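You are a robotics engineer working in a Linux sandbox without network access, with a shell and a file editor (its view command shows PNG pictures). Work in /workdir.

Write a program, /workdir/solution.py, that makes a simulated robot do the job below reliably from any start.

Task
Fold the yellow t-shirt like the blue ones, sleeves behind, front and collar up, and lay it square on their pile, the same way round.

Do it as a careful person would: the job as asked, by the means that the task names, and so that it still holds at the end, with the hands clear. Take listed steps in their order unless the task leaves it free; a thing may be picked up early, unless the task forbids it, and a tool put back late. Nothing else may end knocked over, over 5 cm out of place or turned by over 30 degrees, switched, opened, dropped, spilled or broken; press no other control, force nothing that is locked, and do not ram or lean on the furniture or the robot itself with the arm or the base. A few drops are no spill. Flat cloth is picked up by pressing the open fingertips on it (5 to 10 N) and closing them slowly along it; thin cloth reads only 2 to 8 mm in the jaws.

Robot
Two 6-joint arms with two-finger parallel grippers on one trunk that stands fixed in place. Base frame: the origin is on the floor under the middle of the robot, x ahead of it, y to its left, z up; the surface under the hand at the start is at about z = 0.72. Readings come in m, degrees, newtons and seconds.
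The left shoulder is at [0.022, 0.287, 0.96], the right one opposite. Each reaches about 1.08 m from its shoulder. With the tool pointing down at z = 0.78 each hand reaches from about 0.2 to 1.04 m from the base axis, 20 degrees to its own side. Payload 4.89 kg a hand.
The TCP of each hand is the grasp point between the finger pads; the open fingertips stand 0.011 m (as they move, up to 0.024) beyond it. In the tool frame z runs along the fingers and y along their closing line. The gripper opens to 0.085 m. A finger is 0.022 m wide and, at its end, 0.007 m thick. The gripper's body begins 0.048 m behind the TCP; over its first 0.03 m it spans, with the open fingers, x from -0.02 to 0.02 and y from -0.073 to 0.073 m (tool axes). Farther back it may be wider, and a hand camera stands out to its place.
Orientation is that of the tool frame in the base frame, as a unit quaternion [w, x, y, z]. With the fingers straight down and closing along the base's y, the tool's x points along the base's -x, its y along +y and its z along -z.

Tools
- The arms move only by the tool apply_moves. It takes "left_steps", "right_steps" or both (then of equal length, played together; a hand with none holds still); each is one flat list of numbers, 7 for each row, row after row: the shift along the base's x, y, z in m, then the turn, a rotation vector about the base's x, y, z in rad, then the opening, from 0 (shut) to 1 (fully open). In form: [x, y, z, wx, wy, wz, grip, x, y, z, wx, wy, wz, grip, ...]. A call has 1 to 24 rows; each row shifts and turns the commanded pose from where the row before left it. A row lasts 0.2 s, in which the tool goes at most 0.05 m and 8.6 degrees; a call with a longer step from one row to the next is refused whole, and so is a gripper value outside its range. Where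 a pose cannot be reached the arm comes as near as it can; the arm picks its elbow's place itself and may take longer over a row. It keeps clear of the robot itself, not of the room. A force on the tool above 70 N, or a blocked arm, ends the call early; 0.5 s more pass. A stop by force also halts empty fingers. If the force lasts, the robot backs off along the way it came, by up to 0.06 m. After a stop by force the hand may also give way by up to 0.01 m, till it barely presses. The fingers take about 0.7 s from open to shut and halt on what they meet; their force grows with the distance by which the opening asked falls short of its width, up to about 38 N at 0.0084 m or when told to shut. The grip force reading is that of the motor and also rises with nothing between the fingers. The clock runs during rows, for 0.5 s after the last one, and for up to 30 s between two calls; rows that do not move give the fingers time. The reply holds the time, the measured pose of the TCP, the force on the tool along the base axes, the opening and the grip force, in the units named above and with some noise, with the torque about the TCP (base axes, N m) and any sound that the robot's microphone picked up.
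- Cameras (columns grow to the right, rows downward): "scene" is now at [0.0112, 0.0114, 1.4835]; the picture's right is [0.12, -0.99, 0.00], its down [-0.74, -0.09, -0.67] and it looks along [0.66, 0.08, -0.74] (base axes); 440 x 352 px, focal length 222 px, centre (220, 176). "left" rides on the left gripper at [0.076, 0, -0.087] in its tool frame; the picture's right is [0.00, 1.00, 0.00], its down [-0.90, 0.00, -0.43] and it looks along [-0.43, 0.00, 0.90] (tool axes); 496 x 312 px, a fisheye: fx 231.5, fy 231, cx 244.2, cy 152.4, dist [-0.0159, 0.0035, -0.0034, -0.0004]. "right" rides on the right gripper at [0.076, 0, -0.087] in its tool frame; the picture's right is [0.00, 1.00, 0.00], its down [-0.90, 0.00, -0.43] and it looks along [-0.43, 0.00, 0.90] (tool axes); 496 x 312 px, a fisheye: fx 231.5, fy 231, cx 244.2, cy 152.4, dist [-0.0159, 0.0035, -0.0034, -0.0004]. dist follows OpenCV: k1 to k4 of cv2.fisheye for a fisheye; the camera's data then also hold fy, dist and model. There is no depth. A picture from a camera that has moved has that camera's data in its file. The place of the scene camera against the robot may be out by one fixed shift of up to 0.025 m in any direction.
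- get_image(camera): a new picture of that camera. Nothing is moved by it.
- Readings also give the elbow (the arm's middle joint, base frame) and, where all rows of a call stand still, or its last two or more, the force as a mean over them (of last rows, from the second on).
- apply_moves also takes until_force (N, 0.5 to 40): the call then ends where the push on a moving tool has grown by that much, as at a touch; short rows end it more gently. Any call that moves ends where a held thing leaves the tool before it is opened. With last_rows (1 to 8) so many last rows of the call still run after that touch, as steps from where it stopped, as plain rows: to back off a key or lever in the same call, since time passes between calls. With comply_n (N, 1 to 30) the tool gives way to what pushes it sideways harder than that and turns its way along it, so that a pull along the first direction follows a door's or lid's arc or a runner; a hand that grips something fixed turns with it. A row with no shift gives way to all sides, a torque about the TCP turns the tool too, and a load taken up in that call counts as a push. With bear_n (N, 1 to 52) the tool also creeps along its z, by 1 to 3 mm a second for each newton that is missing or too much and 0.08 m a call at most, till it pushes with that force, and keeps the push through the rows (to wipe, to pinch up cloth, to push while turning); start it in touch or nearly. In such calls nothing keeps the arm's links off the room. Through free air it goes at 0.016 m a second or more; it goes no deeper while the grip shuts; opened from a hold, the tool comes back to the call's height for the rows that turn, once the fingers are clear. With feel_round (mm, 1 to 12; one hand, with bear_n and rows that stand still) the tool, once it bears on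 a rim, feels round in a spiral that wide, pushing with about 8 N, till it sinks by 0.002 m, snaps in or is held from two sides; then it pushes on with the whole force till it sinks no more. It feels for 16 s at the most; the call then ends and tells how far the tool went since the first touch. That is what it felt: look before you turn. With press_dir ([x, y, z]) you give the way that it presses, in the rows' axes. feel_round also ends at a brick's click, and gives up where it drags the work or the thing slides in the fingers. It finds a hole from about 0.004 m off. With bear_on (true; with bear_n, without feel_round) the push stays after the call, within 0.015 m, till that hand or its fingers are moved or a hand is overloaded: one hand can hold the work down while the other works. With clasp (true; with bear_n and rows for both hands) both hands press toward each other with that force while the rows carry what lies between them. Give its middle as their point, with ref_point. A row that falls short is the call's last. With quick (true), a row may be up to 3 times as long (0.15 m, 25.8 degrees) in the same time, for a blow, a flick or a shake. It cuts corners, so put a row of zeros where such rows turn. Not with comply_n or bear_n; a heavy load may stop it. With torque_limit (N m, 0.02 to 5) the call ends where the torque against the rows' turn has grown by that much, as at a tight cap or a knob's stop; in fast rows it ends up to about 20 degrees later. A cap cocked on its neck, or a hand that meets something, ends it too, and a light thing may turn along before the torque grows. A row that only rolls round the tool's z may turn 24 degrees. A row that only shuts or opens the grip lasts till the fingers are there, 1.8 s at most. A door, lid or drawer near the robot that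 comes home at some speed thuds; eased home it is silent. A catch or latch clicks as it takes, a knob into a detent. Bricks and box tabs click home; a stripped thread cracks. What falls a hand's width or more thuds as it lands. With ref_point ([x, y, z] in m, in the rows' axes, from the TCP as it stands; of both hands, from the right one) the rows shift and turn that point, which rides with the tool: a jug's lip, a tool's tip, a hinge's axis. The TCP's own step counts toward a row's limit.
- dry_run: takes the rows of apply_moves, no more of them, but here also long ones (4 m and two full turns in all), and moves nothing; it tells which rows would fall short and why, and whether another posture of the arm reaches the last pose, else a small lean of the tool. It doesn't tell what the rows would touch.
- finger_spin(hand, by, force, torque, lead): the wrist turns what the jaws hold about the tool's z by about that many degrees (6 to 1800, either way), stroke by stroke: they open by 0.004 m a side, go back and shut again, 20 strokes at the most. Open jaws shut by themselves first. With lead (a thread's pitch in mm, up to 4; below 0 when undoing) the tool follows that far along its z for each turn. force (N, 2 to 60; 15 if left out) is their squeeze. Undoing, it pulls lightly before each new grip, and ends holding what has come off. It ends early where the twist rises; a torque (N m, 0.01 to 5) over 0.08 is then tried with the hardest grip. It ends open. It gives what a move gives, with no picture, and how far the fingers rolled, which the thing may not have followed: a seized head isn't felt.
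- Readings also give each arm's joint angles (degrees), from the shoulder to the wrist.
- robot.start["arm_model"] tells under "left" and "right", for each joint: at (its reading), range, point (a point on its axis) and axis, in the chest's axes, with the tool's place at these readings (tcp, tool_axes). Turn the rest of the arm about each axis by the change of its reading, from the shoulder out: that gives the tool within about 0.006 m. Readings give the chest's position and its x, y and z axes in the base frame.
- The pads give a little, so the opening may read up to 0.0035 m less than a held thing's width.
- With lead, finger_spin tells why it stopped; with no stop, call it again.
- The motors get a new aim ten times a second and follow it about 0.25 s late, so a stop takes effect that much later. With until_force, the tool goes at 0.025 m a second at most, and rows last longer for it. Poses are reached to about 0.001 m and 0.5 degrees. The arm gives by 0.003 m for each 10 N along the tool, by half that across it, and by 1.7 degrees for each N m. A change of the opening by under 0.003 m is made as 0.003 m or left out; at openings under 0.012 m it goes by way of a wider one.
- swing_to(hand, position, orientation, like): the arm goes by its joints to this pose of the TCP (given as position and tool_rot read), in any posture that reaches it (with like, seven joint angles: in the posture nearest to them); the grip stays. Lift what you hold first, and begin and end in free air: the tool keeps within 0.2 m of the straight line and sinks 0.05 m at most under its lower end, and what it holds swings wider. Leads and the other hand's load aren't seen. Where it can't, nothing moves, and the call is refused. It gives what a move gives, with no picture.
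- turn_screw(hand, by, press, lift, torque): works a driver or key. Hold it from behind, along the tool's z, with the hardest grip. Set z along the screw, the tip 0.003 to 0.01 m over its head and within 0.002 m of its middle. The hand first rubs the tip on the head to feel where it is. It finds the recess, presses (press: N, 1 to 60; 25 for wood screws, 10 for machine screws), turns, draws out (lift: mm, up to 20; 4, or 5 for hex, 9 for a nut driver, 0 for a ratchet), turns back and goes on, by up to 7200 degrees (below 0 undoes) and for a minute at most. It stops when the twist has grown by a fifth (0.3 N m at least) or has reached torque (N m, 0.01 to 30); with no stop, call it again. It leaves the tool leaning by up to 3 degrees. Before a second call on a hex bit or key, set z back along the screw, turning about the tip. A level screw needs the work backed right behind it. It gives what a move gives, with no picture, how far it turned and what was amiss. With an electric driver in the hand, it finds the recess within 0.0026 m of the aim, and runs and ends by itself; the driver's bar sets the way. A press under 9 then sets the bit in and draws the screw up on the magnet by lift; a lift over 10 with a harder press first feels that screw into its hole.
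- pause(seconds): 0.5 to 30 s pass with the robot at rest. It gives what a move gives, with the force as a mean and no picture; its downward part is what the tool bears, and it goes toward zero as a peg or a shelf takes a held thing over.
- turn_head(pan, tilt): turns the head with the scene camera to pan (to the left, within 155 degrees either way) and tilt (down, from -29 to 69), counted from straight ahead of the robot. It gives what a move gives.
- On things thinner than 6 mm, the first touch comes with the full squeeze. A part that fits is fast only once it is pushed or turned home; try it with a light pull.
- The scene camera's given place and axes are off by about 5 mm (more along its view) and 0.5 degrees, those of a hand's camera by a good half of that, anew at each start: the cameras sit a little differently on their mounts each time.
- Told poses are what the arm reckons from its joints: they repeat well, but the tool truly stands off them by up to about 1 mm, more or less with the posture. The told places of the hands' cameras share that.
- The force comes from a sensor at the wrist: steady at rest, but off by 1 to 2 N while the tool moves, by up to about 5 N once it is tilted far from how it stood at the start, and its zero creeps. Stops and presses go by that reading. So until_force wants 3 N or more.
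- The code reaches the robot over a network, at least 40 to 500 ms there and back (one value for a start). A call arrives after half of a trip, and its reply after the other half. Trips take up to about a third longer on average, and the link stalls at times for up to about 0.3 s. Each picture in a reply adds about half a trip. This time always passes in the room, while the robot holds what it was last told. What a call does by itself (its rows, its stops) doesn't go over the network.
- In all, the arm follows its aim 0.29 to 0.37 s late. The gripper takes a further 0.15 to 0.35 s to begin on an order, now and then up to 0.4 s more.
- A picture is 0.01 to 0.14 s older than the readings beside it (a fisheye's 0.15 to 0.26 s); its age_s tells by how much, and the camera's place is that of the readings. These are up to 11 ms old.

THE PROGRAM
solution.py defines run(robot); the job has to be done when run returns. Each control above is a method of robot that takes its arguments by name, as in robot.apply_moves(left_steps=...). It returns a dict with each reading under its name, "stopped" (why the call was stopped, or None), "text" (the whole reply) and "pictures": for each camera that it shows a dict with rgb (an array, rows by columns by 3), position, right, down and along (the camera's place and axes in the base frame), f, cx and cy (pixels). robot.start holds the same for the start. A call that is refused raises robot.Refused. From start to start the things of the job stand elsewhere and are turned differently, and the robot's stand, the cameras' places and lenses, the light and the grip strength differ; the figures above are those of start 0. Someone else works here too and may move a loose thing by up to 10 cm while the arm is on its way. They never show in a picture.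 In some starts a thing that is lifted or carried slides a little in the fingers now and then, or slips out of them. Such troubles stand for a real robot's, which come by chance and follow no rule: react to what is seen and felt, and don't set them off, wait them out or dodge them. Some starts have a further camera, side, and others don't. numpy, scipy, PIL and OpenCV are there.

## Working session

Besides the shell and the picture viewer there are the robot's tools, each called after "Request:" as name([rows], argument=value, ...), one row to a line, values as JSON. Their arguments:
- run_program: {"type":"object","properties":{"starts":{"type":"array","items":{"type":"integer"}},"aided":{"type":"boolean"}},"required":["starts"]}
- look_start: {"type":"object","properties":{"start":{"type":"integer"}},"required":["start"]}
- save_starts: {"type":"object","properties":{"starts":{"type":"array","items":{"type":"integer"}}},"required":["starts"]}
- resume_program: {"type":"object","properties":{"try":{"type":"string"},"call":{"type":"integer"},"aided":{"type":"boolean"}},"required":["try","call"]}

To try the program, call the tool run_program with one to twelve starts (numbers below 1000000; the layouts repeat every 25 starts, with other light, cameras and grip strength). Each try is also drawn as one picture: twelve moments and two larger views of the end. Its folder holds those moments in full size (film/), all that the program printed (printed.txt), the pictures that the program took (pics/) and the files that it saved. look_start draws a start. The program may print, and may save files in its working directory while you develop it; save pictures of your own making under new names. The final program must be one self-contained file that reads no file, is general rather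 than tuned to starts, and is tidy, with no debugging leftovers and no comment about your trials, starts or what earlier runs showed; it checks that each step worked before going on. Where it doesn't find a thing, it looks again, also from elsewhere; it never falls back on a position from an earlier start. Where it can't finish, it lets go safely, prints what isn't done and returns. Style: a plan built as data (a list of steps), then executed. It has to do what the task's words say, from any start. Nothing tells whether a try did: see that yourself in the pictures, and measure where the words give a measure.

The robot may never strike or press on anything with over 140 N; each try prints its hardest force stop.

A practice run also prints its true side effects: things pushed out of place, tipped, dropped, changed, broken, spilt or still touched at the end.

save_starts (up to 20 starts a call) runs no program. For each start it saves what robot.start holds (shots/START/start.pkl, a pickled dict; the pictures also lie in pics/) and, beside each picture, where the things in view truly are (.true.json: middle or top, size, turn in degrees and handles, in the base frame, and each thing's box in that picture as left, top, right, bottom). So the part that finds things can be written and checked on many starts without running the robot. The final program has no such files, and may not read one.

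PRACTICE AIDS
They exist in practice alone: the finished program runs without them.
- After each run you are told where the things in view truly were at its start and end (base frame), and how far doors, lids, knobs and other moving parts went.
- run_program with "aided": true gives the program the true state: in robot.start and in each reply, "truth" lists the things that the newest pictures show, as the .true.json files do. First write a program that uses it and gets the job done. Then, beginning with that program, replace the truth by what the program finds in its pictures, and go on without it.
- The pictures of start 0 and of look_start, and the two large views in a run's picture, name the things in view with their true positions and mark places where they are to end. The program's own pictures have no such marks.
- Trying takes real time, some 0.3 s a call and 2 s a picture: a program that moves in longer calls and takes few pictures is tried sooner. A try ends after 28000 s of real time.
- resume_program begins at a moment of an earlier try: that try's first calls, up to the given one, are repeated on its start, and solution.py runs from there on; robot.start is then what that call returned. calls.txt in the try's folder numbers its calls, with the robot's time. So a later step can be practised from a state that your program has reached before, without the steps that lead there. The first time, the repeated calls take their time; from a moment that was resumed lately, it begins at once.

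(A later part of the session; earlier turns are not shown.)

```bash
        self.let_go(targets, ways)

    # ---- laying down what hangs from the hands

    def plan_lay(self, offsets, hang, breadth, wish, near):
        """The best lay for cloth that spreads `breadth` to each side; `wish` adds its own cost for ends and ways."""
        spots = Grid(np.array([0.6, 0.0]), 0.9, 0.025).xy
        usable = self.table.margin(spots) > 0.03
        for hand, offset in offsets.items():
            usable &= radius(hand, spots) < 1.04 + abs(offset)
        ways = heading(np.radians(np.arange(0, 360, 6)))
        ends, ways = np.repeat(spots[usable], len(ways), 0), np.tile(ways, (usable.sum(), 1))

        def hands_cost(lay, back, height):
            spots = lay.spots(back)
            return pair_effort(spots, height) if len(spots) == 2 else sum(effort(*item, height) for item in spots.items())

        cost = hands_cost(Lay(ends, ways, hang, hang, offsets), 0.0, 0.0)
        half = max(map(abs, offsets.values())) + 0.02
        for along in np.linspace(0, 1, 4):
            for side in (-1, 1):
                width = half + min(1.0, 1.5 * along) * (breadth - half)
                room = self.room(ends - along * hang * ways + side * width * left_of(ways))
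                cost += 12 * over(0.02, room) + 0.5 * over(0.07, room)
        keep = cost < cost.min() + 2.5
        ends, ways = ends[keep], ways[keep]
        cost = cost[keep] + wish(ends, ways) + 0.3 * norm(ends - hang / 2 * ways - near)
        runs = hang * np.array([1.12, 1.0, 0.88])
        costs = np.array([cost + 8 * (runs[0] - run) + 0.3 * hands_cost(Lay(ends, ways, run, hang, offsets), run, hang + 0.04)
                          for run in runs])
        for index in np.argsort(costs, None)[:300]:
            i, j = np.unravel_index(index, costs.shape)
            lay = Lay(ends[j], ways[j], runs[i], hang, offsets, cost=costs[i, j])
            if len(offsets) == 2:
                lay.splay = max(splay_needed(lay.spots(), 0.02), splay_needed(lay.spots(lay.run), hang + 0.04))
            if lay.splay < 1:
                return lay
        raise Setback("there is no room to lay the shirt down")

    def turn_for(self, lay, spots):
        """How far hands that hold at these spots turn on their way to a lay."""
        if len(spots) == 2:
            before, after = (wrap(bearing(pair["left"] - pair["right"]) - np.pi / 2) for pair in (spots, lay.spots()))
            return after - before
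        hand, = spots
        liked = mid_yaw(hand, lay.spots(lay.run / 2)[hand])
        return liked + wrap(bearing(lay.way) + np.pi / 2 - liked, np.pi) - self.arms.pose[hand].yaw

    def hoist(self, lay):
        """Lift the held cloth clear of the table and carry it to where the lay begins."""
        begin = {hand: self.arms.pose[hand] for hand in lay.offsets}
        spots, goals = {hand: pose.position[:2] for hand, pose in begin.items()}, lay.spots(lay.run)
        middle, goal = (np.mean(list(points.values()), 0) for points in (spots, goals))
        turn, top = self.turn_for(lay, spots), lay.hang + 0.04
        splay = max(lay.splay, min(splay_needed(spots, 0.03), 0.36)) if len(spots) == 2 else 0.0

        def holding(centre, height, share):
            point = {}
            for hand, pose in begin.items():
                arm = spots[hand] - middle
                out = heading(bearing(arm) + share * turn)
                span = (1 - share) * norm(arm) + share * abs(lay.offsets[hand])
                point[hand] = dict(position=at(centre + span * out, height), yaw=pose.yaw + share * turn,
                                   tilt=-(splay + share * (lay.splay - splay)) * out)
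            return point

        rise = middle + 0.7 * (self.sheet.centre - middle)
        while norm(rise - goal) > 0.02 and any(effort(hand, rise + spots[hand] - middle, top) > 0.7 for hand in spots):
            rise = rise + 0.1 * (goal - rise)
        self.arms.move(holding(rise, 0.85 * top, 0.0),
                       *(holding(rise + share * (goal - rise), top, share) for share in (0.25, 0.5, 0.75, 1.0)))

    def pull_taut(self, lay):
        """Draw the hands apart till the cloth between them pulls."""
        arms = self.arms
        away = {hand: np.sign(offset) * np.append(left_of(lay.way), 0) for hand, offset in lay.offsets.items()}
        arms.move({hand: dict(position=arms.position(hand) + 0.05 * away[hand]) for hand in HANDS}, step=0.005, until_force=3.5)
        half = norm(arms.position("left") - arms.position("right")) / 2 - 0.005
        return replace(lay, offsets={hand: np.sign(offset) * half for hand, offset in lay.offsets.items()})

    def shake(self):
        tops = {hand: self.arms.pose[hand].position for hand in HANDS}
        self.arms.move(*({hand: dict(position=top + [0, 0, lift]) for hand, top in tops.items()}
                         for lift in (0.1, 0, 0.1, 0, 0)), step=0.13)

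    def lay_down(self, lay, low=0.012):
        """Let the cloth down from its lower end on, with the fingers trailing."""
        def holding(back, height, trail):
            return {hand: dict(position=at(xy, height),
                               tilt=-trail * lay.way - lay.splay * np.sign(lay.offsets[hand]) * left_of(lay.way))
                    for hand, xy in lay.spots(back).items()}
        self.arms.move(holding(lay.run, min(lay.run, lay.hang), 0.0),
                       holding(over(lay.run, lay.hang) + 0.03, low + 0.025, 0.3),
                       {**holding(0.0, low, 0.35), "step": 0.025}, step=0.02 + 0.055 * lay.hang)

    # ---- sliding a folded shirt

    def slide(self, hand, spot, stops):
        """Press lightly on the shirt at a spot and take that spot through the stops, each a (place, turn)."""
        arms, width, (end, turn) = self.arms, 0.075, stops[-1]
        yaw = easy_yaw(hand, end, left_of(outward(hand, end)), -turn) - turn

        def resting(xy, height, turn):
            facing = heading(yaw + turn)
            cosine = facing @ outward(hand, xy)
            lean = over(lean_needed(hand, xy, 0.01) * 1.1, 0) * np.sign(cosine) / max(abs(cosine), 0.8)
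            return touching(xy, height, yaw + turn, lean * facing, width)

        self.travel({hand: resting(spot, 0.09, 0.0), OTHER[hand]: resting_pose(OTHER[hand], spot)},
                    after=[{}, {hand: vars(resting(spot, 0.026, 0.0)), "step": 0.033}])
        if not arms.move({hand: vars(resting(spot, -0.003, 0.0))}, step=0.02, until_force=3.0):
            raise Setback("the fingers did not find the folded shirt")
        level = arms.position(hand)[2] - resting(spot, 0.0, 0.0).position[2]
        waypoints = []
        for (a, first), (b, last) in zip([(spot, 0.0), *stops], stops):
            count = int(max(norm(b - a) / 0.028, abs(last - first) / 0.12)) + 1
            waypoints += [{hand: vars(resting(a + share * (b - a), level, first + share * (last - first)))}
                          for share in np.arange(1, count + 1) / count]
        arms.move(*waypoints)
        self.pending = [{hand: dict(position=arms.pose[hand].position + [0, 0, 0.075])}]


E
cat > src/e_plans.py <<'E'
# ---------------------------------------------------------------- judging the shirt

def face_up(match):
    return match.strokes["front neck"] > 0.3


def side_reach(sheet, shirt, side, y):
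    """How far the cloth reaches to one side of the shirt's middle line."""
    return sheet.extent(shirt.place(0, y), side * left_of(shirt.ahead))


def shoulders_free(sheet, yoke):
    """Whether both shoulder seams lie on the outline, with the sleeves joining on."""
    return yoke.score > 0.6 and sheet.area > 0.055 and all(
        yoke.strokes["shoulder", side] > 0.45 and norm(sheet.outline - yoke.place(side * SHOULDER[0], SHOULDER[1])).min() < 0.014
        for side in (1, -1))


def flat_shirt(sheet, yoke, tail):
    """The shirt's frame if it lies spread out and smooth, else None."""
    top, hem = yoke.place(*NECK), tail.place(*HEM)
    ahead = unit(top - hem)
    shirt = Frame(top + NECK[1] * ahead, ahead)
    panel = shirt.place(*np.meshgrid(np.linspace(-0.1, 0.1, 40), np.linspace(0.1, 0.39, 60)))
    spread = (tail.score > 0.5 and abs(norm(shirt.origin - hem) - LENGTH) < 0.022
              and min(ahead @ yoke.ahead, ahead @ tail.ahead) > 0.985 and sheet.creases(panel) < 0.04)
    for side in (1, -1):
        spread = (spread and max(side_reach(sheet, shirt, side, y) for y in (0.1, 0.12, 0.14, 0.16)) > 0.212
                  and min(side_reach(sheet, shirt, side, y) for y in (0.22, 0.28, 0.34, 0.4)) > HALF_WIDTH - 0.022)
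    return shirt if spread else None


def faults(sheet, packet, pile):
    """What keeps a folded shirt from looking like those on the pile."""
    collar = Tracer(sheet).find(NECKLINE, NECK, packet.ahead, slack=0.15)
    x, y = packet.local(collar.place(*NECK))
    top = packet.place(*np.meshgrid(np.linspace(-0.07, 0.07, 30), np.linspace(-0.02, 0.09, 24)))
    tests = {"its size is off": max(abs(packet.width - pile.width - 0.008), abs(packet.length - pile.length - 0.008)) > 0.023,
             "something sticks out": packet.distance(sheet.outline).max() > 0.015,
             "it is not square": sheet.area < 0.88 * packet.width * packet.length,
             "its top is creased": sheet.creases(top) > 0.08,
             "its collar does not show in the middle": not face_up(collar) or abs(x) > 0.02 or y > -0.06}
    return [fault for fault, found in tests.items() if found]


# ---------------------------------------------------------------- the way onto the pile

CORNER_BITE, TOW_LENGTH = 0.045, 0.16


def plan_approach(cell, packet, hand, side):
    """Where the folded shirt has to lie to be drawn onto the pile by this corner of its fold: frame and cost.

    Best is straight behind the pile's opposite corner; where that is out of reach it starts from further round."""
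    goal = replace(packet, origin=cell.pile.origin, ahead=cell.pile.ahead)
    diagonal = goal.fold_corner(side) - goal.origin
    swing, gap, veer = (values.ravel() for values in np.meshgrid(
        np.radians(np.arange(-100, 101, 5)), np.arange(0.05, 0.2, 0.015), np.radians(np.arange(-60, 61, 5))))
    tip = goal.origin - diagonal - gap[:, None] * heading(bearing(diagonal) + swing)
    course = heading(bearing(diagonal) + veer)
    start = replace(packet, origin=tip - norm(diagonal) * course, ahead=heading(bearing(goal.ahead) + veer))
    lean = over(lean_needed(hand, tip), 0)
    knuckle = tip + 0.02 * course - 0.2 * over(lean, 0.1)[:, None] * outward(hand, tip)
    cost = (2 * veer ** 2 + 40 * (gap * np.sin(swing)) ** 2 + 2 * gap + pinch_effort(hand, tip, -course) + 4 * lean ** 2
            + effort(hand, tip - 0.08 * course) + 40 * over(0.03, cell.pile.distance(knuckle)))
    for x in (-0.5, 0, 0.5):
        for y in (-0.5, 0, 0.5):
            cost += 30 * over(0.0, cell.room(start.place(x * packet.width, y * packet.length)))
    best = cost.argmin()
    return replace(start, origin=start.origin[best], ahead=start.ahead[best]), cost[best]


def plan_slide(cell, hand, packet, start):
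    """The spot to press, the stops on its way and their cost: turn while clear of the pile, then go straight."""
    inset = np.clip(radius(hand, start.origin) - 0.9, 0, 0.06)
    pressed = start.local(start.origin - inset * outward(hand, start.origin))
    spot, end = packet.place(*pressed), start.place(*pressed)
    via = Grid(packet.origin, 0.6, 0.03).xy.reshape(-1, 2)
    cost = norm(via - packet.origin) + norm(via - start.origin) + 0.5 * over(0.3, norm(via - packet.origin)) * 0.2
    for share in np.linspace(0.2, 1, 5):
        turning, going = packet.origin + share * (via - packet.origin), start.origin + share * (via - start.origin)
        cost += 20 * (over(0.165, cell.pile.distance(turning)) + over(0.1, cell.table.margin(turning))
                      + over(radius(hand, turning), 0.88) + over(0.38, np.minimum(radius(hand, turning), radius(hand, going))))
        for x, y in ((-1, -1), (-1, 0), (-1, 1), (0, -1), (0, 1), (1, -1), (1, 0), (1, 1)):
            rim = going + start.place(x * packet.width / 2, y * packet.length / 2) - start.origin
            cost += 20 * (over(0.015, cell.pile.distance(rim)) + over(-0.03, cell.table.margin(rim)))
    turn = wrap(bearing(start.ahead) - bearing(packet.ahead))
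    return spot, [(via[cost.argmin()] + end - start.origin, turn), (end, turn)], cost.min()


def plan_tow(hand, begin, first, end, last):
    """The path for a held corner after which the shirt, trailing like a cart, has turned from one bearing to another."""
    lead, tail, steer_in, steer_out = (values.reshape(-1, 1) for values in np.meshgrid(
        *[[0.04, 0.08, 0.13, 0.19]] * 2, np.radians(np.arange(-50, 51, 10)), np.radians(np.arange(-40, 41, 2.5))))
    s = np.linspace(0, 1, 30)[:, None]
    paths = ((1 - s) ** 3 * begin + 3 * s * (1 - s) ** 2 * (begin + lead[..., None] * heading(first + steer_in))
             + 3 * s ** 2 * (1 - s) * (end - tail[..., None] * heading(last + steer_out)) + s ** 3 * end)
    steps = np.diff(paths, axis=1)
    lengths, ways, courses = norm(steps), bearing(steps), np.full(paths.shape[:2], first)
    for i in range(len(s) - 1):
        courses[:, i + 1] = courses[:, i] + np.sin(ways[:, i] - courses[:, i]) * lengths[:, i] / TOW_LENGTH
    steering = wrap(ways - courses[:, :-1])
    best = (0.3 * lengths.sum(1) + ((steering ** 2 + 4 * steering ** 4) * lengths).sum(1)
            + 60 * wrap(courses[:, -1] - last) ** 2 + 20 * over(radius(hand, paths).max(1), 1.0)).argmin()
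    run = np.concatenate([[0], np.cumsum(lengths[best])])
    stations = np.linspace(0, run[-1], int(run[-1] / 0.025) + 2)
    path = np.stack([np.interp(stations, run, values) for values in paths[best].T], -1)
    return stations, path, np.interp(stations, run, courses[best])


E
cat > src/f_job.py <<'E'
# ---------------------------------------------------------------- the job

class Job(Cell):
    """The steps of the job. Each one looks at what it has done, and raises a Setback if that will not do."""

    def __init__(self, robot):
        super().__init__(robot)
        self.shirt = self.packet = self.hand = self.lead_side = None

    # ---- finding things

    def scan(self, find, views=()):
        """Find something in the given views, or else by turning the head about."""
        views, found = list(views), None
        for pan in (None, 0, -45, 45, -90, 90):
            if pan is not None:
                self.arms.reading = self.robot.turn_head(pan=pan, tilt=45)
                views += self.shoot("scene")
            found = find(views) if views else None
            if found is not None:
                break
        return found, views

    def survey(self):
        """Find the shirt, the table and the pile."""
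        first = [] if self.sheet else [View(self.robot.start["pictures"][camera], camera, self.robot.start)
                                       for camera in ("scene", *HANDS)]
        heap, views = self.scan(find_yellow, first)
        if heap is None:
            raise Setback("the yellow shirt is nowhere to be seen")
        close = self.look(heap, HANDS, 0.52)
        if self.table is None:
            self.table, views = self.scan(lambda views: find_table(views, heap), views + close)
        if self.table is None:
            raise Setback("the table's edges are not to be seen")
        self.sheet = Sheet(close, heap, self.table, 0.015)
        if self.pile is None:
            self.find_pile(views)

    def find_pile(self, views=()):
        spot, _ = self.scan(lambda views: find_blue(views, self.table), views)
        for height in (0.38, 0.48) if spot is not None else ():
            hand = self.best_hand(spot)
            views = [view for aside in (-0.11, 0.0) for view in self.look(spot, [hand], height, aside)]
            if len(views) == 2 and (pile := measure_pile(views[1], spot, pile_height(views, spot), self.table)):
                self.pile = pile
                return
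        raise Setback("the pile of blue shirts is not to be seen")

    def refind_shirt(self):
        try:
            self.see(self.sheet.centre)
        except Setback:
            self.survey()

    # ---- spreading the shirt out

    def spread_out(self):
        """Handle the shirt till it lies flat and face down, where both hands can fold it."""
        flap_tried = False
        for _ in range(8):
            tracer = Tracer(self.sheet)
            yoke = tracer.find(YOKE, NECK)
            free = shoulders_free(self.sheet, yoke)
            tail = tracer.find(TAIL, HEM, yoke.ahead if free else None)
            self.shirt = flat_shirt(self.sheet, yoke, tail) if free else None
            if self.shirt and not face_up(yoke) and self.folding_effort(self.shirt) < 3.2:
                return
            flapped = tail.score > 0.6 and yoke.score > 0.55 and yoke.ahead @ tail.ahead < -0.9
            if free and self.lay_by_shoulders(yoke):
                continue
            if flapped and not flap_tried:
                flap_tried = True
                if self.lay_by_shoulders(yoke, bite=0.032, outside=-0.004, rake=0.0, force=3.0):
                    continue
            if not (tail.score > 0.6 and not free and self.lay_by_hem(tail)):
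                self.lay_by_far_tips()
        raise Setback("the shirt would not lie flat")

    def folding_effort(self, shirt):
        """How awkward it is to fold shirts that lie flat at these places."""
        cost, left = 0.0, left_of(shirt.ahead)
        for side in (1, -1):
            for x, y in ((0.05, 0.0), *SLEEVE[1:3], (HALF_WIDTH, 0.3), (HALF_WIDTH, LENGTH)):
                room = self.room(shirt.place(side * x, y))
                cost += 12 * over(0.01, room) + 0.5 * over(0.06, room)
            for x, y in ((0.235, 0.14), (HALF_WIDTH, 0.385)):
                cost += np.minimum(*(pinch_effort(hand, shirt.place(side * x, y), -side * left) for hand in HANDS))
        options = []
        for side in (1, -1):
            hem, collar, fold = ({hand: shirt.place(side * SIDE[hand] * 0.068, y) for hand in HANDS} for y in (LENGTH, 0.02, 0.21))
            options.append(pair_effort(hem) + 0.5 * pair_effort(collar) + pair_effort(fold, 0.1) + 0.5 * sum(
                pinch_effort(hand, spots[hand], shirt.ahead) for hand in HANDS for spots in (hem, fold)))
        return cost + np.minimum(*options)

    def lay_out(self, grips, lay, shake=False):
        """Take both grips, hang the shirt from them, lay it down and look at it."""
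        turn = self.turn_for(lay, {hand: grip.spot for hand, grip in grips.items()})
        self.pinch({hand: replace(grip, turn=turn) for hand, grip in grips.items()})
        self.hoist(lay)
        if shake and all(map(self.arms.holds, HANDS)):
            lay = self.pull_taut(lay)
            self.shake()
        self.lay_down(lay)
        self.let_go(HANDS, dict.fromkeys(HANDS, lay.way))
        self.see(lay.end - 0.45 * lay.hang * lay.way)

    def lay_by_shoulders(self, yoke, **style):
        """Hang the shirt from its shoulders and lay it face down; False if the hands cannot get at them."""
        grips = {side: Grip(yoke.place(side * SHOULDER[0], SHOULDER[1]), -yoke.ahead, **style) for side in (1, -1)}
        drop = SHOULDER[1] + grips[1].bite
        options = []
        for side in (1, -1):
            taken = {hand: grips[side * SIDE[hand]] for hand in HANDS}
            spots = {hand: grip.edge for hand, grip in taken.items()}
            if pair_effort(spots) < 1.6 and splay_needed(spots, 0.03) < 1:
                half = (SHOULDER[0] + 0.002) * side * (-1 if face_up(yoke) else 1)
                lay = self.plan_lay({hand: half * SIDE[hand] for hand in HANDS}, LENGTH - drop, HALF_WIDTH,
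                                    lambda ends, ways: self.folding_effort(Frame(ends + drop * ways, ways)), self.sheet.centre)
                options.append((lay.cost + pair_effort(spots), taken, lay))
        if options:
            self.lay_out(*min(options, key=lambda option: option[0])[1:])
        return bool(options)

    def plan_spread(self, span, hang, breadth):
        """A lay from two hands after which both can reach the lower end."""
        def wish(ends, ways):
            low = ends - 0.85 * hang * ways
            return sum(effort(hand, low + 0.08 * outward(hand, low)) for hand in HANDS)
        return min((self.plan_lay({hand: side * SIDE[hand] * span / 2 for hand in HANDS}, hang, breadth, wish, self.sheet.centre)
                    for side in (1, -1)), key=lambda lay: lay.cost)

    def lay_by_hem(self, tail):
        """Hang the shirt from the corners of its hem; False if the hands cannot get at them."""
        grips = pair_up([Grip(tail.place(side * HALF_WIDTH, LENGTH - 0.025), -side * left_of(tail.ahead)) for side in (1, -1)])
        if pair_effort({hand: grip.edge for hand, grip in grips.items()}) > 1.6:
            return False
        self.lay_out(grips, self.plan_spread(2 * HALF_WIDTH - 0.07, LENGTH - 0.02, 0.21), shake=True)
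        return True

    def far_tip(self, origin, hands):
        """The hand and the grip for the tip of the outline that is farthest from a point and within reach."""
        outline = self.sheet.outline
        worth = np.array([norm(outline - origin) - 0.02 * effort(hand, outline) - 0.005 * radius(hand, outline)
                          - 2 * over(0.0, self.room(outline)) for hand in hands])
        i, j = np.unravel_index(worth.argmax(), worth.shape)
        return hands[i], Grip(outline[j], self.sheet.inward(outline[j]), 0.035, top=0.02 if self.sheet.area > 0.036 else 0.04)

    def trail(self, origin, hang, wish):
        """Hang the shirt from its tip farthest from a point, and lay it out long."""
        hand, grip = self.far_tip(origin, HANDS)
        lay = self.plan_lay({hand: 0.0}, hang, 0.13, lambda ends, ways: wish(hand, ends, ends - hang * ways), self.sheet.centre)
        self.pinch({hand: grip})
        self.hoist(lay)
        self.lay_down(lay)
        self.check_hold([hand])
        return hand, lay

    def lay_by_far_tips(self):
        """What hangs lowest is a corner: find two corners that way, and spread the shirt between them."""
        origin = self.sheet.centre
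        if self.sheet.area < 0.07:
            hand, lay = self.trail(origin, 0.42, lambda hand, ends, lows: 2 * np.minimum(
                *(effort(either, lows + 0.05 * outward(either, lows)) for either in HANDS)))
            self.let_go([hand])
            origin = lay.end
            self.see(lay.end - 0.18 * lay.way, level=0.01)
        hand, lay = self.trail(origin, 0.47, lambda hand, ends, lows: 2 * pair_effort(
            {hand: ends, OTHER[hand]: lows + 0.06 * outward(OTHER[hand], lows)}))
        self.see(lay.end - 0.34 * lay.way, [OTHER[hand]], 0.42, 0.01)
        other, grip = self.far_tip(lay.end, [OTHER[hand]])
        self.pinch({other: grip})
        lay = self.plan_spread(norm(grip.spot - lay.end) - 0.01, 0.31, 0.2)
        self.hoist(lay)
        if all(map(self.arms.holds, HANDS)):
            lay = self.pull_taut(lay)
        self.lay_down(lay)
        self.let_go(HANDS)
        self.see(lay.end - 0.12 * lay.way)

    # ---- folding

    def see_in_place(self):
        """Look at the shirt, whose collar has to be where it was."""
        self.see(self.shirt.place(0, LENGTH / 2), level=0.006)
        collar = Tracer(self.sheet).find(NECKLINE, NECK, self.shirt.ahead, slack=0.15)
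        if norm(collar.place(*NECK) - self.shirt.place(*NECK)) > 0.025:
            raise Setback("the shirt has shifted")

    def fold_flap(self, side, y, reach, crease, bite, height):
        """Fold what reaches so far to one side over a crease along the shirt."""
        inward = -side * left_of(self.shirt.ahead)
        grip = Grip(self.shirt.place(side * side_reach(self.sheet, self.shirt, side, y), y), inward, bite)
        target = self.shirt.place(side * (2 * crease - reach + bite + 0.006), y + 0.008 * (y < 0.2))
        hand = min(HANDS, key=lambda hand: pinch_effort(hand, grip.edge, inward) + effort(hand, target)
                   + 0.3 * abs(radius(hand, grip.edge) - 0.62))
        self.pinch({hand: grip})
        self.fold_over({hand: target}, 0.55 * (reach - bite - crease), height)
        self.see_in_place()

    def fold_side(self, side, height):
        """Fold a sleeve and its side of the body onto the back."""
        crease = self.pile.width / 2 - 0.004
        self.fold_flap(side, 0.14, max(side_reach(self.sheet, self.shirt, side, 0.14), 0.222), crease, 0.026, height)
        if (reach := side_reach(self.sheet, self.shirt, side, 0.385)) > crease + 0.012:
            self.fold_flap(side, 0.385, reach, crease - 0.007, 0.02, 0.011)
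        edge = np.array([side_reach(self.sheet, self.shirt, side, y) for y in np.arange(0.06, 0.41, 0.02)])
        if np.abs(edge - crease).max() > 0.035:
            raise Setback("the side did not fold straight")

    def middle_at(self, ys):
        return np.median([side_reach(self.sheet, self.shirt, 1, y) - side_reach(self.sheet, self.shirt, -1, y) for y in ys]) / 2

    def end_grips(self, frame, middle, half, y, **style):
        """Two grips, `half` to each side of x = `middle`, on the cloth's end beyond `y`."""
        starts = [frame.place(middle + side * half, y) for side in (1, -1)]
        return pair_up([Grip(start - self.sheet.extent(start, -frame.ahead) * frame.ahead, frame.ahead, 0.035, **style)
                        for start in starts])

    def fold_hem(self):
        """Bring the hem up to the collar; turning the shirt over will draw it back a little."""
        shirt = self.shirt
        low, high = self.middle_at((0.36, 0.38, 0.4)), self.middle_at((0.06, 0.1, 0.14, 0.18))
        grips = self.end_grips(shirt, low, 0.066, 0.3, top=0.025)
        self.pinch(grips)
        targets = {}
        for hand in HANDS:
            x, y = shirt.local(self.arms.position(hand)[:2])
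            targets[hand] = shirt.place(x + high - low, 2 * (self.pile.length - 0.012) - y + 0.015)
        self.fold_over(targets, 0.14, 0.025)
        self.see_packet(shirt.place(high, 0.11), shirt.ahead, HANDS)
        if abs(self.packet.length - self.pile.length) > 0.045:
            raise Setback("the hem did not come up to the collar")

    def see_packet(self, target, ahead, hands, base=0.0):
        self.see(target, hands, 0.38 + base, 0.008 + base)
        self.packet = fit_box(self.sheet.grid, self.sheet.mask, ahead)

    def turn_over(self):
        """Hang the folded shirt from the corners of its fold and lay it front up."""
        packet, hand = self.packet, self.best_hand(self.pile.origin)
        half = max(packet.width / 2 - 0.022, 0.066)
        grips = self.end_grips(packet, 0.0, half, 0.0, rake=0.1, top=0.035)

        def wish(ends, ways):
            middle = ends - 0.08 * ways
            return (0.5 * np.abs(wrap(bearing(ways) - bearing(packet.ahead))) + 10 * over(radius(hand, middle), 0.84)
                    + 10 * over(0.18, self.pile.distance(middle)))

        lay = self.plan_lay({hand: (half + 0.002) * np.sign(packet.local(grip.edge)[0]) for hand, grip in grips.items()},
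                            0.2, 0.11, wish, packet.origin)
        turn = self.turn_for(lay, {hand: grip.spot for hand, grip in grips.items()})
        self.pinch({hand: replace(grip, turn=turn) for hand, grip in grips.items()}, lay.splay)
        self.hoist(lay)
        self.lay_down(lay, 0.025)
        self.check_hold(HANDS)
        self.let_go(HANDS, dict.fromkeys(HANDS, lay.way))
        self.see_packet(lay.end - 0.08 * lay.way, -lay.way, [hand])
        self.check_neat()

    def check_neat(self):
        if found := faults(self.sheet, self.packet, self.pile):
            raise Setback("the shirt is not folded neatly: " + ", ".join(found))

    # ---- onto the pile

    def check_pile(self):
        """Look at the pile again, since it may have been moved."""
        views = self.look(self.pile.origin, [self.best_hand(self.pile.origin)], 0.38)
        if views and (pile := measure_pile(views[0], self.pile.origin, self.pile.height, self.table)):
            self.pile = pile
        else:
            self.find_pile()

    def line_up(self):
        """Slide the folded shirt to where a straight pull on a corner of its fold takes it onto the pile."""
        self.check_pile()
        self.hand = hand = self.best_hand(self.pile.origin)
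        options = []
        for side in (1, -1):
            start, cost = plan_approach(self, self.packet, hand, side)
            options.append((cost + plan_slide(self, hand, self.packet, start)[2], side, start))
        _, self.lead_side, start = min(options, key=lambda option: option[0])
        for _ in range(3):
            self.slide(hand, *plan_slide(self, hand, self.packet, start)[:2])
            self.see_packet(start.origin, start.ahead, [hand])
            if norm(self.packet.origin - start.origin) < 0.025 and self.packet.ahead @ start.ahead > 0.97:
                return
        raise Setback("the folded shirt would not slide into line")

    def draw_onto_pile(self):
        """Lift the leading corner over the pile, so that the rest follows smoothly, and set it on the pile's corner."""
        hand, packet, pile = self.hand, self.packet, self.pile
        first = unit(packet.fold_corner(self.lead_side) - packet.origin)
        turn = wrap(bearing(pile.ahead) - bearing(packet.ahead))
        edge = packet.origin + self.sheet.extent(packet.origin, first, 0.012) * first
        self.pinch({hand: Grip(edge, -first, CORNER_BITE, rake=0.12, top=0.03, turn=turn)})
        held = self.arms.pose[hand]
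        end = pile.place(*packet.local(held.position[:2]))
        stations, path, courses = plan_tow(hand, held.position[:2], bearing(first), end, bearing(first) + turn)
        rise = np.minimum(stations / 0.1, 1)
        heights = 0.02 + rise * (pile.height + np.minimum(0.11, 0.016 + 1.7 * (stations[-1] - stations)) - 0.02)
        self.arms.move(*({hand: dict(position=at(path[i], heights[i]), yaw=held.yaw + courses[i] - courses[0],
                                     tilt=held.tilt + rise[i] * (-0.2 * heading(courses[i]) - held.tilt))}
                         for i in range(1, len(path))))
        self.check_hold([hand])
        self.let_go([hand], {hand: heading(courses[-1])})

    def check_stack(self):
        pile = self.pile
        self.see_packet(pile.origin, pile.ahead, [self.hand], pile.height)
        self.check_neat()
        corners = np.array([(-1, -1), (-1, 1), (1, 1), (1, -1)]) / 2
        offsets = pile.local(self.packet.place(*(corners * [self.packet.width, self.packet.length]).T))
        if np.abs(np.transpose(offsets) - corners * [pile.width, pile.length]).max() > 0.028:
            raise Setback("the shirt does not lie square on the pile")


@dataclass
class Step:
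    """`again_from` names the step to go back to after a setback."""
    name: str
    action: Callable
    arguments: tuple = ()
    again_from: str = "spread the shirt out"


PLAN = [
    Step("find the shirt and the pile", Job.survey, again_from="find the shirt and the pile"),
    Step("spread the shirt out", Job.spread_out),
    Step("fold the first sleeve behind", Job.fold_side, (1, 0.012)),
    Step("fold the second sleeve behind", Job.fold_side, (-1, 0.019)),
    Step("fold the hem up", Job.fold_hem),
    Step("turn the shirt front up", Job.turn_over),
    Step("line it up beside the pile", Job.line_up),
    Step("draw it onto the pile", Job.draw_onto_pile),
    Step("see that it lies square", Job.check_stack),
]
MOST_SETBACKS = 6


E
cat > src/z_run.py <<'E'
def run(robot):
    job, names = Job(robot), [step.name for step in PLAN]
    index, setbacks = 0, 0
    while index < len(PLAN):
        step = PLAN[index]
        try:
            step.action(job, *step.arguments)
            index += 1
        except Setback as setback:
            print(f"Could not {step.name}: {setback}.")
            job.release_all()
            setbacks += 1
            if setbacks > MOST_SETBACKS:
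                print("Not done: " + "; ".join(names[index:]) + ".")
                return
            index = names.index(step.again_from)
            if index:
                job.refind_shirt()
    print("The yellow shirt lies folded on the pile.")
E
cat > dev/t_plan.py <<'E'
exec(open('/workdir/dev/lib.py').read())
import time
L=pickle.load(open('dev/layouts.pkl','rb'))
L[9]=dict(table=vars(Table(heading(np.radians(-45)),.48,1.225,-.8,.6)),pile=np.array([.148,-.877]),ahead=heading(np.radians(-59)))
L[7]=dict(table=vars(Table(heading(np.radians(45)),.433,1.18,-.84,.557)),pile=np.array([.9,.14]),ahead=heading(np.radians(25)))
L[10]=dict(table=vars(Table(heading(np.radians(45)),.48,1.23,-.65,.75)),pile=np.array([.88,.11]),ahead=heading(np.radians(65)))
L[12]['table'].update(right=-.65,left=.75)
for n in sorted(L):
    d=L[n]; j=Job.__new__(Job); j.table=Table(**d['table']); j.pile=Box(d['pile'],d['ahead'],.18,.214,.042); o=[]; t=time.time()
    for sg in (1,-1):
        lay=j.plan_lay({h:sg*0.127*SIDE[h] for h in HANDS},0.36,0.159,lambda e,w:j.folding_effort(Frame(e+0.07*w,w)),np.array([.65,0]))
        o.append('%s %4d r%.2f c%.1f f%.1f'%(lay.end.round(2),np.degrees(bearing(lay.way)),lay.run,lay.cost,j.folding_effort(Frame(lay.end+0.07*lay.way,lay.way))))
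    pk=Box(lay.end-0.1*lay.way,-lay.way,.19,.228); h=j.best_hand(j.pile.origin); op=[]
    for s in (1,-1):
        st,c=plan_approach(j,pk,h,s); op.append((c+plan_slide(j,h,pk,st)[2],c,s,st))
    tot,c,s,st=min(op,key=lambda x:x[0])
    print(n,' | '.join(o),'|',h[0],s,'c%.1f %.1f'%(c,tot),st.origin.round(2),'veer %d'%np.degrees(wrap(bearing(st.ahead)-bearing(j.pile.ahead))),'rtip %.2f'%radius(h,st.fold_corner(s)),'t%.1f'%(time.time()-t))
E
python3 dev/t_plan.py
```

```text
0 [0.86 0.04]    0 r0.40 c0.2 f0.1 | [0.56 0.21]  156 r0.40 c0.9 f0.5 | r -1 c0.3 0.9 [ 1.04 -0.21] veer 0 rtip 0.86 t0.5
1 [0.84 0.01]    0 r0.40 c0.1 f0.0 | [0.51 0.04]  180 r0.40 c0.3 f0.1 | r -1 c0.1 0.6 [ 0.97 -0.27] veer 0 rtip 0.78 t0.5
2 [ 0.84 -0.01]    0 r0.40 c0.0 f0.0 | [0.49 0.01]  180 r0.40 c0.2 f0.0 | r -1 c0.1 0.6 [ 0.91 -0.32] veer 0 rtip 0.72 t0.6
3 [0.96 0.04]   -5 r0.40 c1.4 f0.8 | [0.61 0.01]  180 r0.40 c4.1 f3.6 | r -1 c0.2 0.4 [ 0.93 -0.05] veer 0 rtip 0.85 t0.4
4 [0.86 0.01]    0 r0.40 c0.2 f0.1 | [0.56 0.21]  156 r0.40 c0.9 f0.4 | r -1 c0.1 0.6 [ 0.95 -0.25] veer 0 rtip 0.78 t0.5
5 [0.86 0.01]    0 r0.40 c0.2 f0.1 | [0.56 0.21]  156 r0.40 c0.9 f0.5 | r -1 c0.1 0.6 [ 0.93 -0.2 ] veer 0 rtip 0.81 t0.4
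6 [ 0.91 -0.01]    0 r0.40 c0.4 f0.3 | [0.59 0.14]  162 r0.40 c2.2 f1.7 | r -1 c0.2 0.7 [ 1.02 -0.33] veer 0 rtip 0.82 t0.4
7 [0.79 0.31]  -12 r0.40 c1.4 f0.5 | [0.51 0.34]  150 r0.40 c1.9 f1.4 | l -1 c0.2 0.6 [0.99 0.44] veer 0 rtip 0.87 t0.4
8 [0.91 0.11]    0 r0.40 c0.7 f0.4 | [0.59 0.16]  162 r0.40 c2.3 f1.7 | r -1 c0.1 0.4 [0.9  0.02] veer 0 rtip 0.84 t0.4
9 [ 0.86 -0.24]   18 r0.40 c1.4 f0.8 | [ 0.51 -0.36] -162 r0.40 c2.8 f2.1 | r -1 c0.1 0.8 [ 0.48 -0.99] veer 0 rtip 0.59 t0.3
10 [0.79 0.34]  -12 r0.40 c2.2 f1.3 | [0.56 0.31]  150 r0.40 c3.5 f2.5 | l -1 c0.1 0.3 [0.79 0.45] veer 0 rtip 0.78 t0.3
11 [0.94 0.11]  -18 r0.40 c2.3 f1.2 | [0.64 0.24]  156 r0.40 c4.4 f3.5 | r -1 c0.5 1.0 [0.96 0.06] veer 0 rtip 0.91 t0.3
12 [0.84 0.26]  -18 r0.40 c2.1 f1.1 | [0.49 0.39]  162 r0.40 c3.3 f2.5 | l -1 c0.1 1.3 [0.88 0.62] veer 0 rtip 0.77 t0.3
13 [ 0.84 -0.01]    0 r0.40 c0.1 f0.0 | [ 0.51 -0.01]  180 r0.40 c0.3 f0.1 | r -1 c0.1 0.5 [ 0.84 -0.31] veer 0 rtip 0.73 t0.5
14 [0.86 0.01]    0 r0.40 c0.2 f0.1 | [0.56 0.21]  156 r0.40 c0.9 f0.5 | r -1 c0.1 0.5 [ 0.9  -0.14] veer 0 rtip 0.78 t0.4
15 [0.86 0.01]    0 r0.40 c0.2 f0.1 | [0.56 0.21]  156 r0.40 c0.9 f0.5 | r -1 c0.1 0.6 [ 0.89 -0.3 ] veer 0 rtip 0.74 t0.4
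17 [0.91 0.01]    0 r0.40 c0.4 f0.3 | [0.59 0.16]  162 r0.40 c2.2 f1.7 | r -1 c0.2 0.6 [ 0.99 -0.22] veer 0 rtip 0.85 t0.4
18 [0.86 0.01]    0 r0.40 c0.2 f0.1 | [0.56 0.21]  156 r0.40 c0.9 f0.5 | r -1 c0.1 0.6 [ 0.92 -0.25] veer 0 rtip 0.77 t0.5
19 [0.86 0.01]    0 r0.40 c0.2 f0.1 | [0.56 0.21]  156 r0.40 c0.9 f0.5 | r -1 c0.1 0.9 [ 1.02 -0.46] veer 0 rtip 0.83 t0.5
20 [ 0.91 -0.01]    0 r0.40 c0.4 f0.3 | [ 0.59 -0.16] -162 r0.40 c2.4 f1.8 | r -1 c0.2 0.7 [ 1.04 -0.44] veer 0 rtip 0.85 t0.4
21 [0.96 0.01]    0 r0.40 c1.0 f0.5 | [0.61 0.01]  180 r0.40 c4.1 f3.6 | r -1 c0.4 1.0 [ 1.07 -0.53] veer 0 rtip 0.88 t0.4
22 [0.91 0.01]    0 r0.40 c0.4 f0.3 | [0.59 0.16]  162 r0.40 c2.5 f1.8 | r -1 c0.2 0.7 [ 0.99 -0.19] veer 0 rtip 0.84 t0.4
23 [0.91 0.01]    0 r0.40 c0.4 f0.3 | [0.59 0.16]  162 r0.40 c2.3 f1.7 | r -1 c0.1 0.6 [ 0.89 -0.27] veer 0 rtip 0.77 t0.4
24 [ 0.91 -0.01]    0 r0.40 c0.4 f0.3 | [0.59 0.16]  162 r0.40 c2.2 f1.6 | r -1 c0.1 0.5 [ 0.92 -0.18] veer 0 rtip 0.79 t0.4
```

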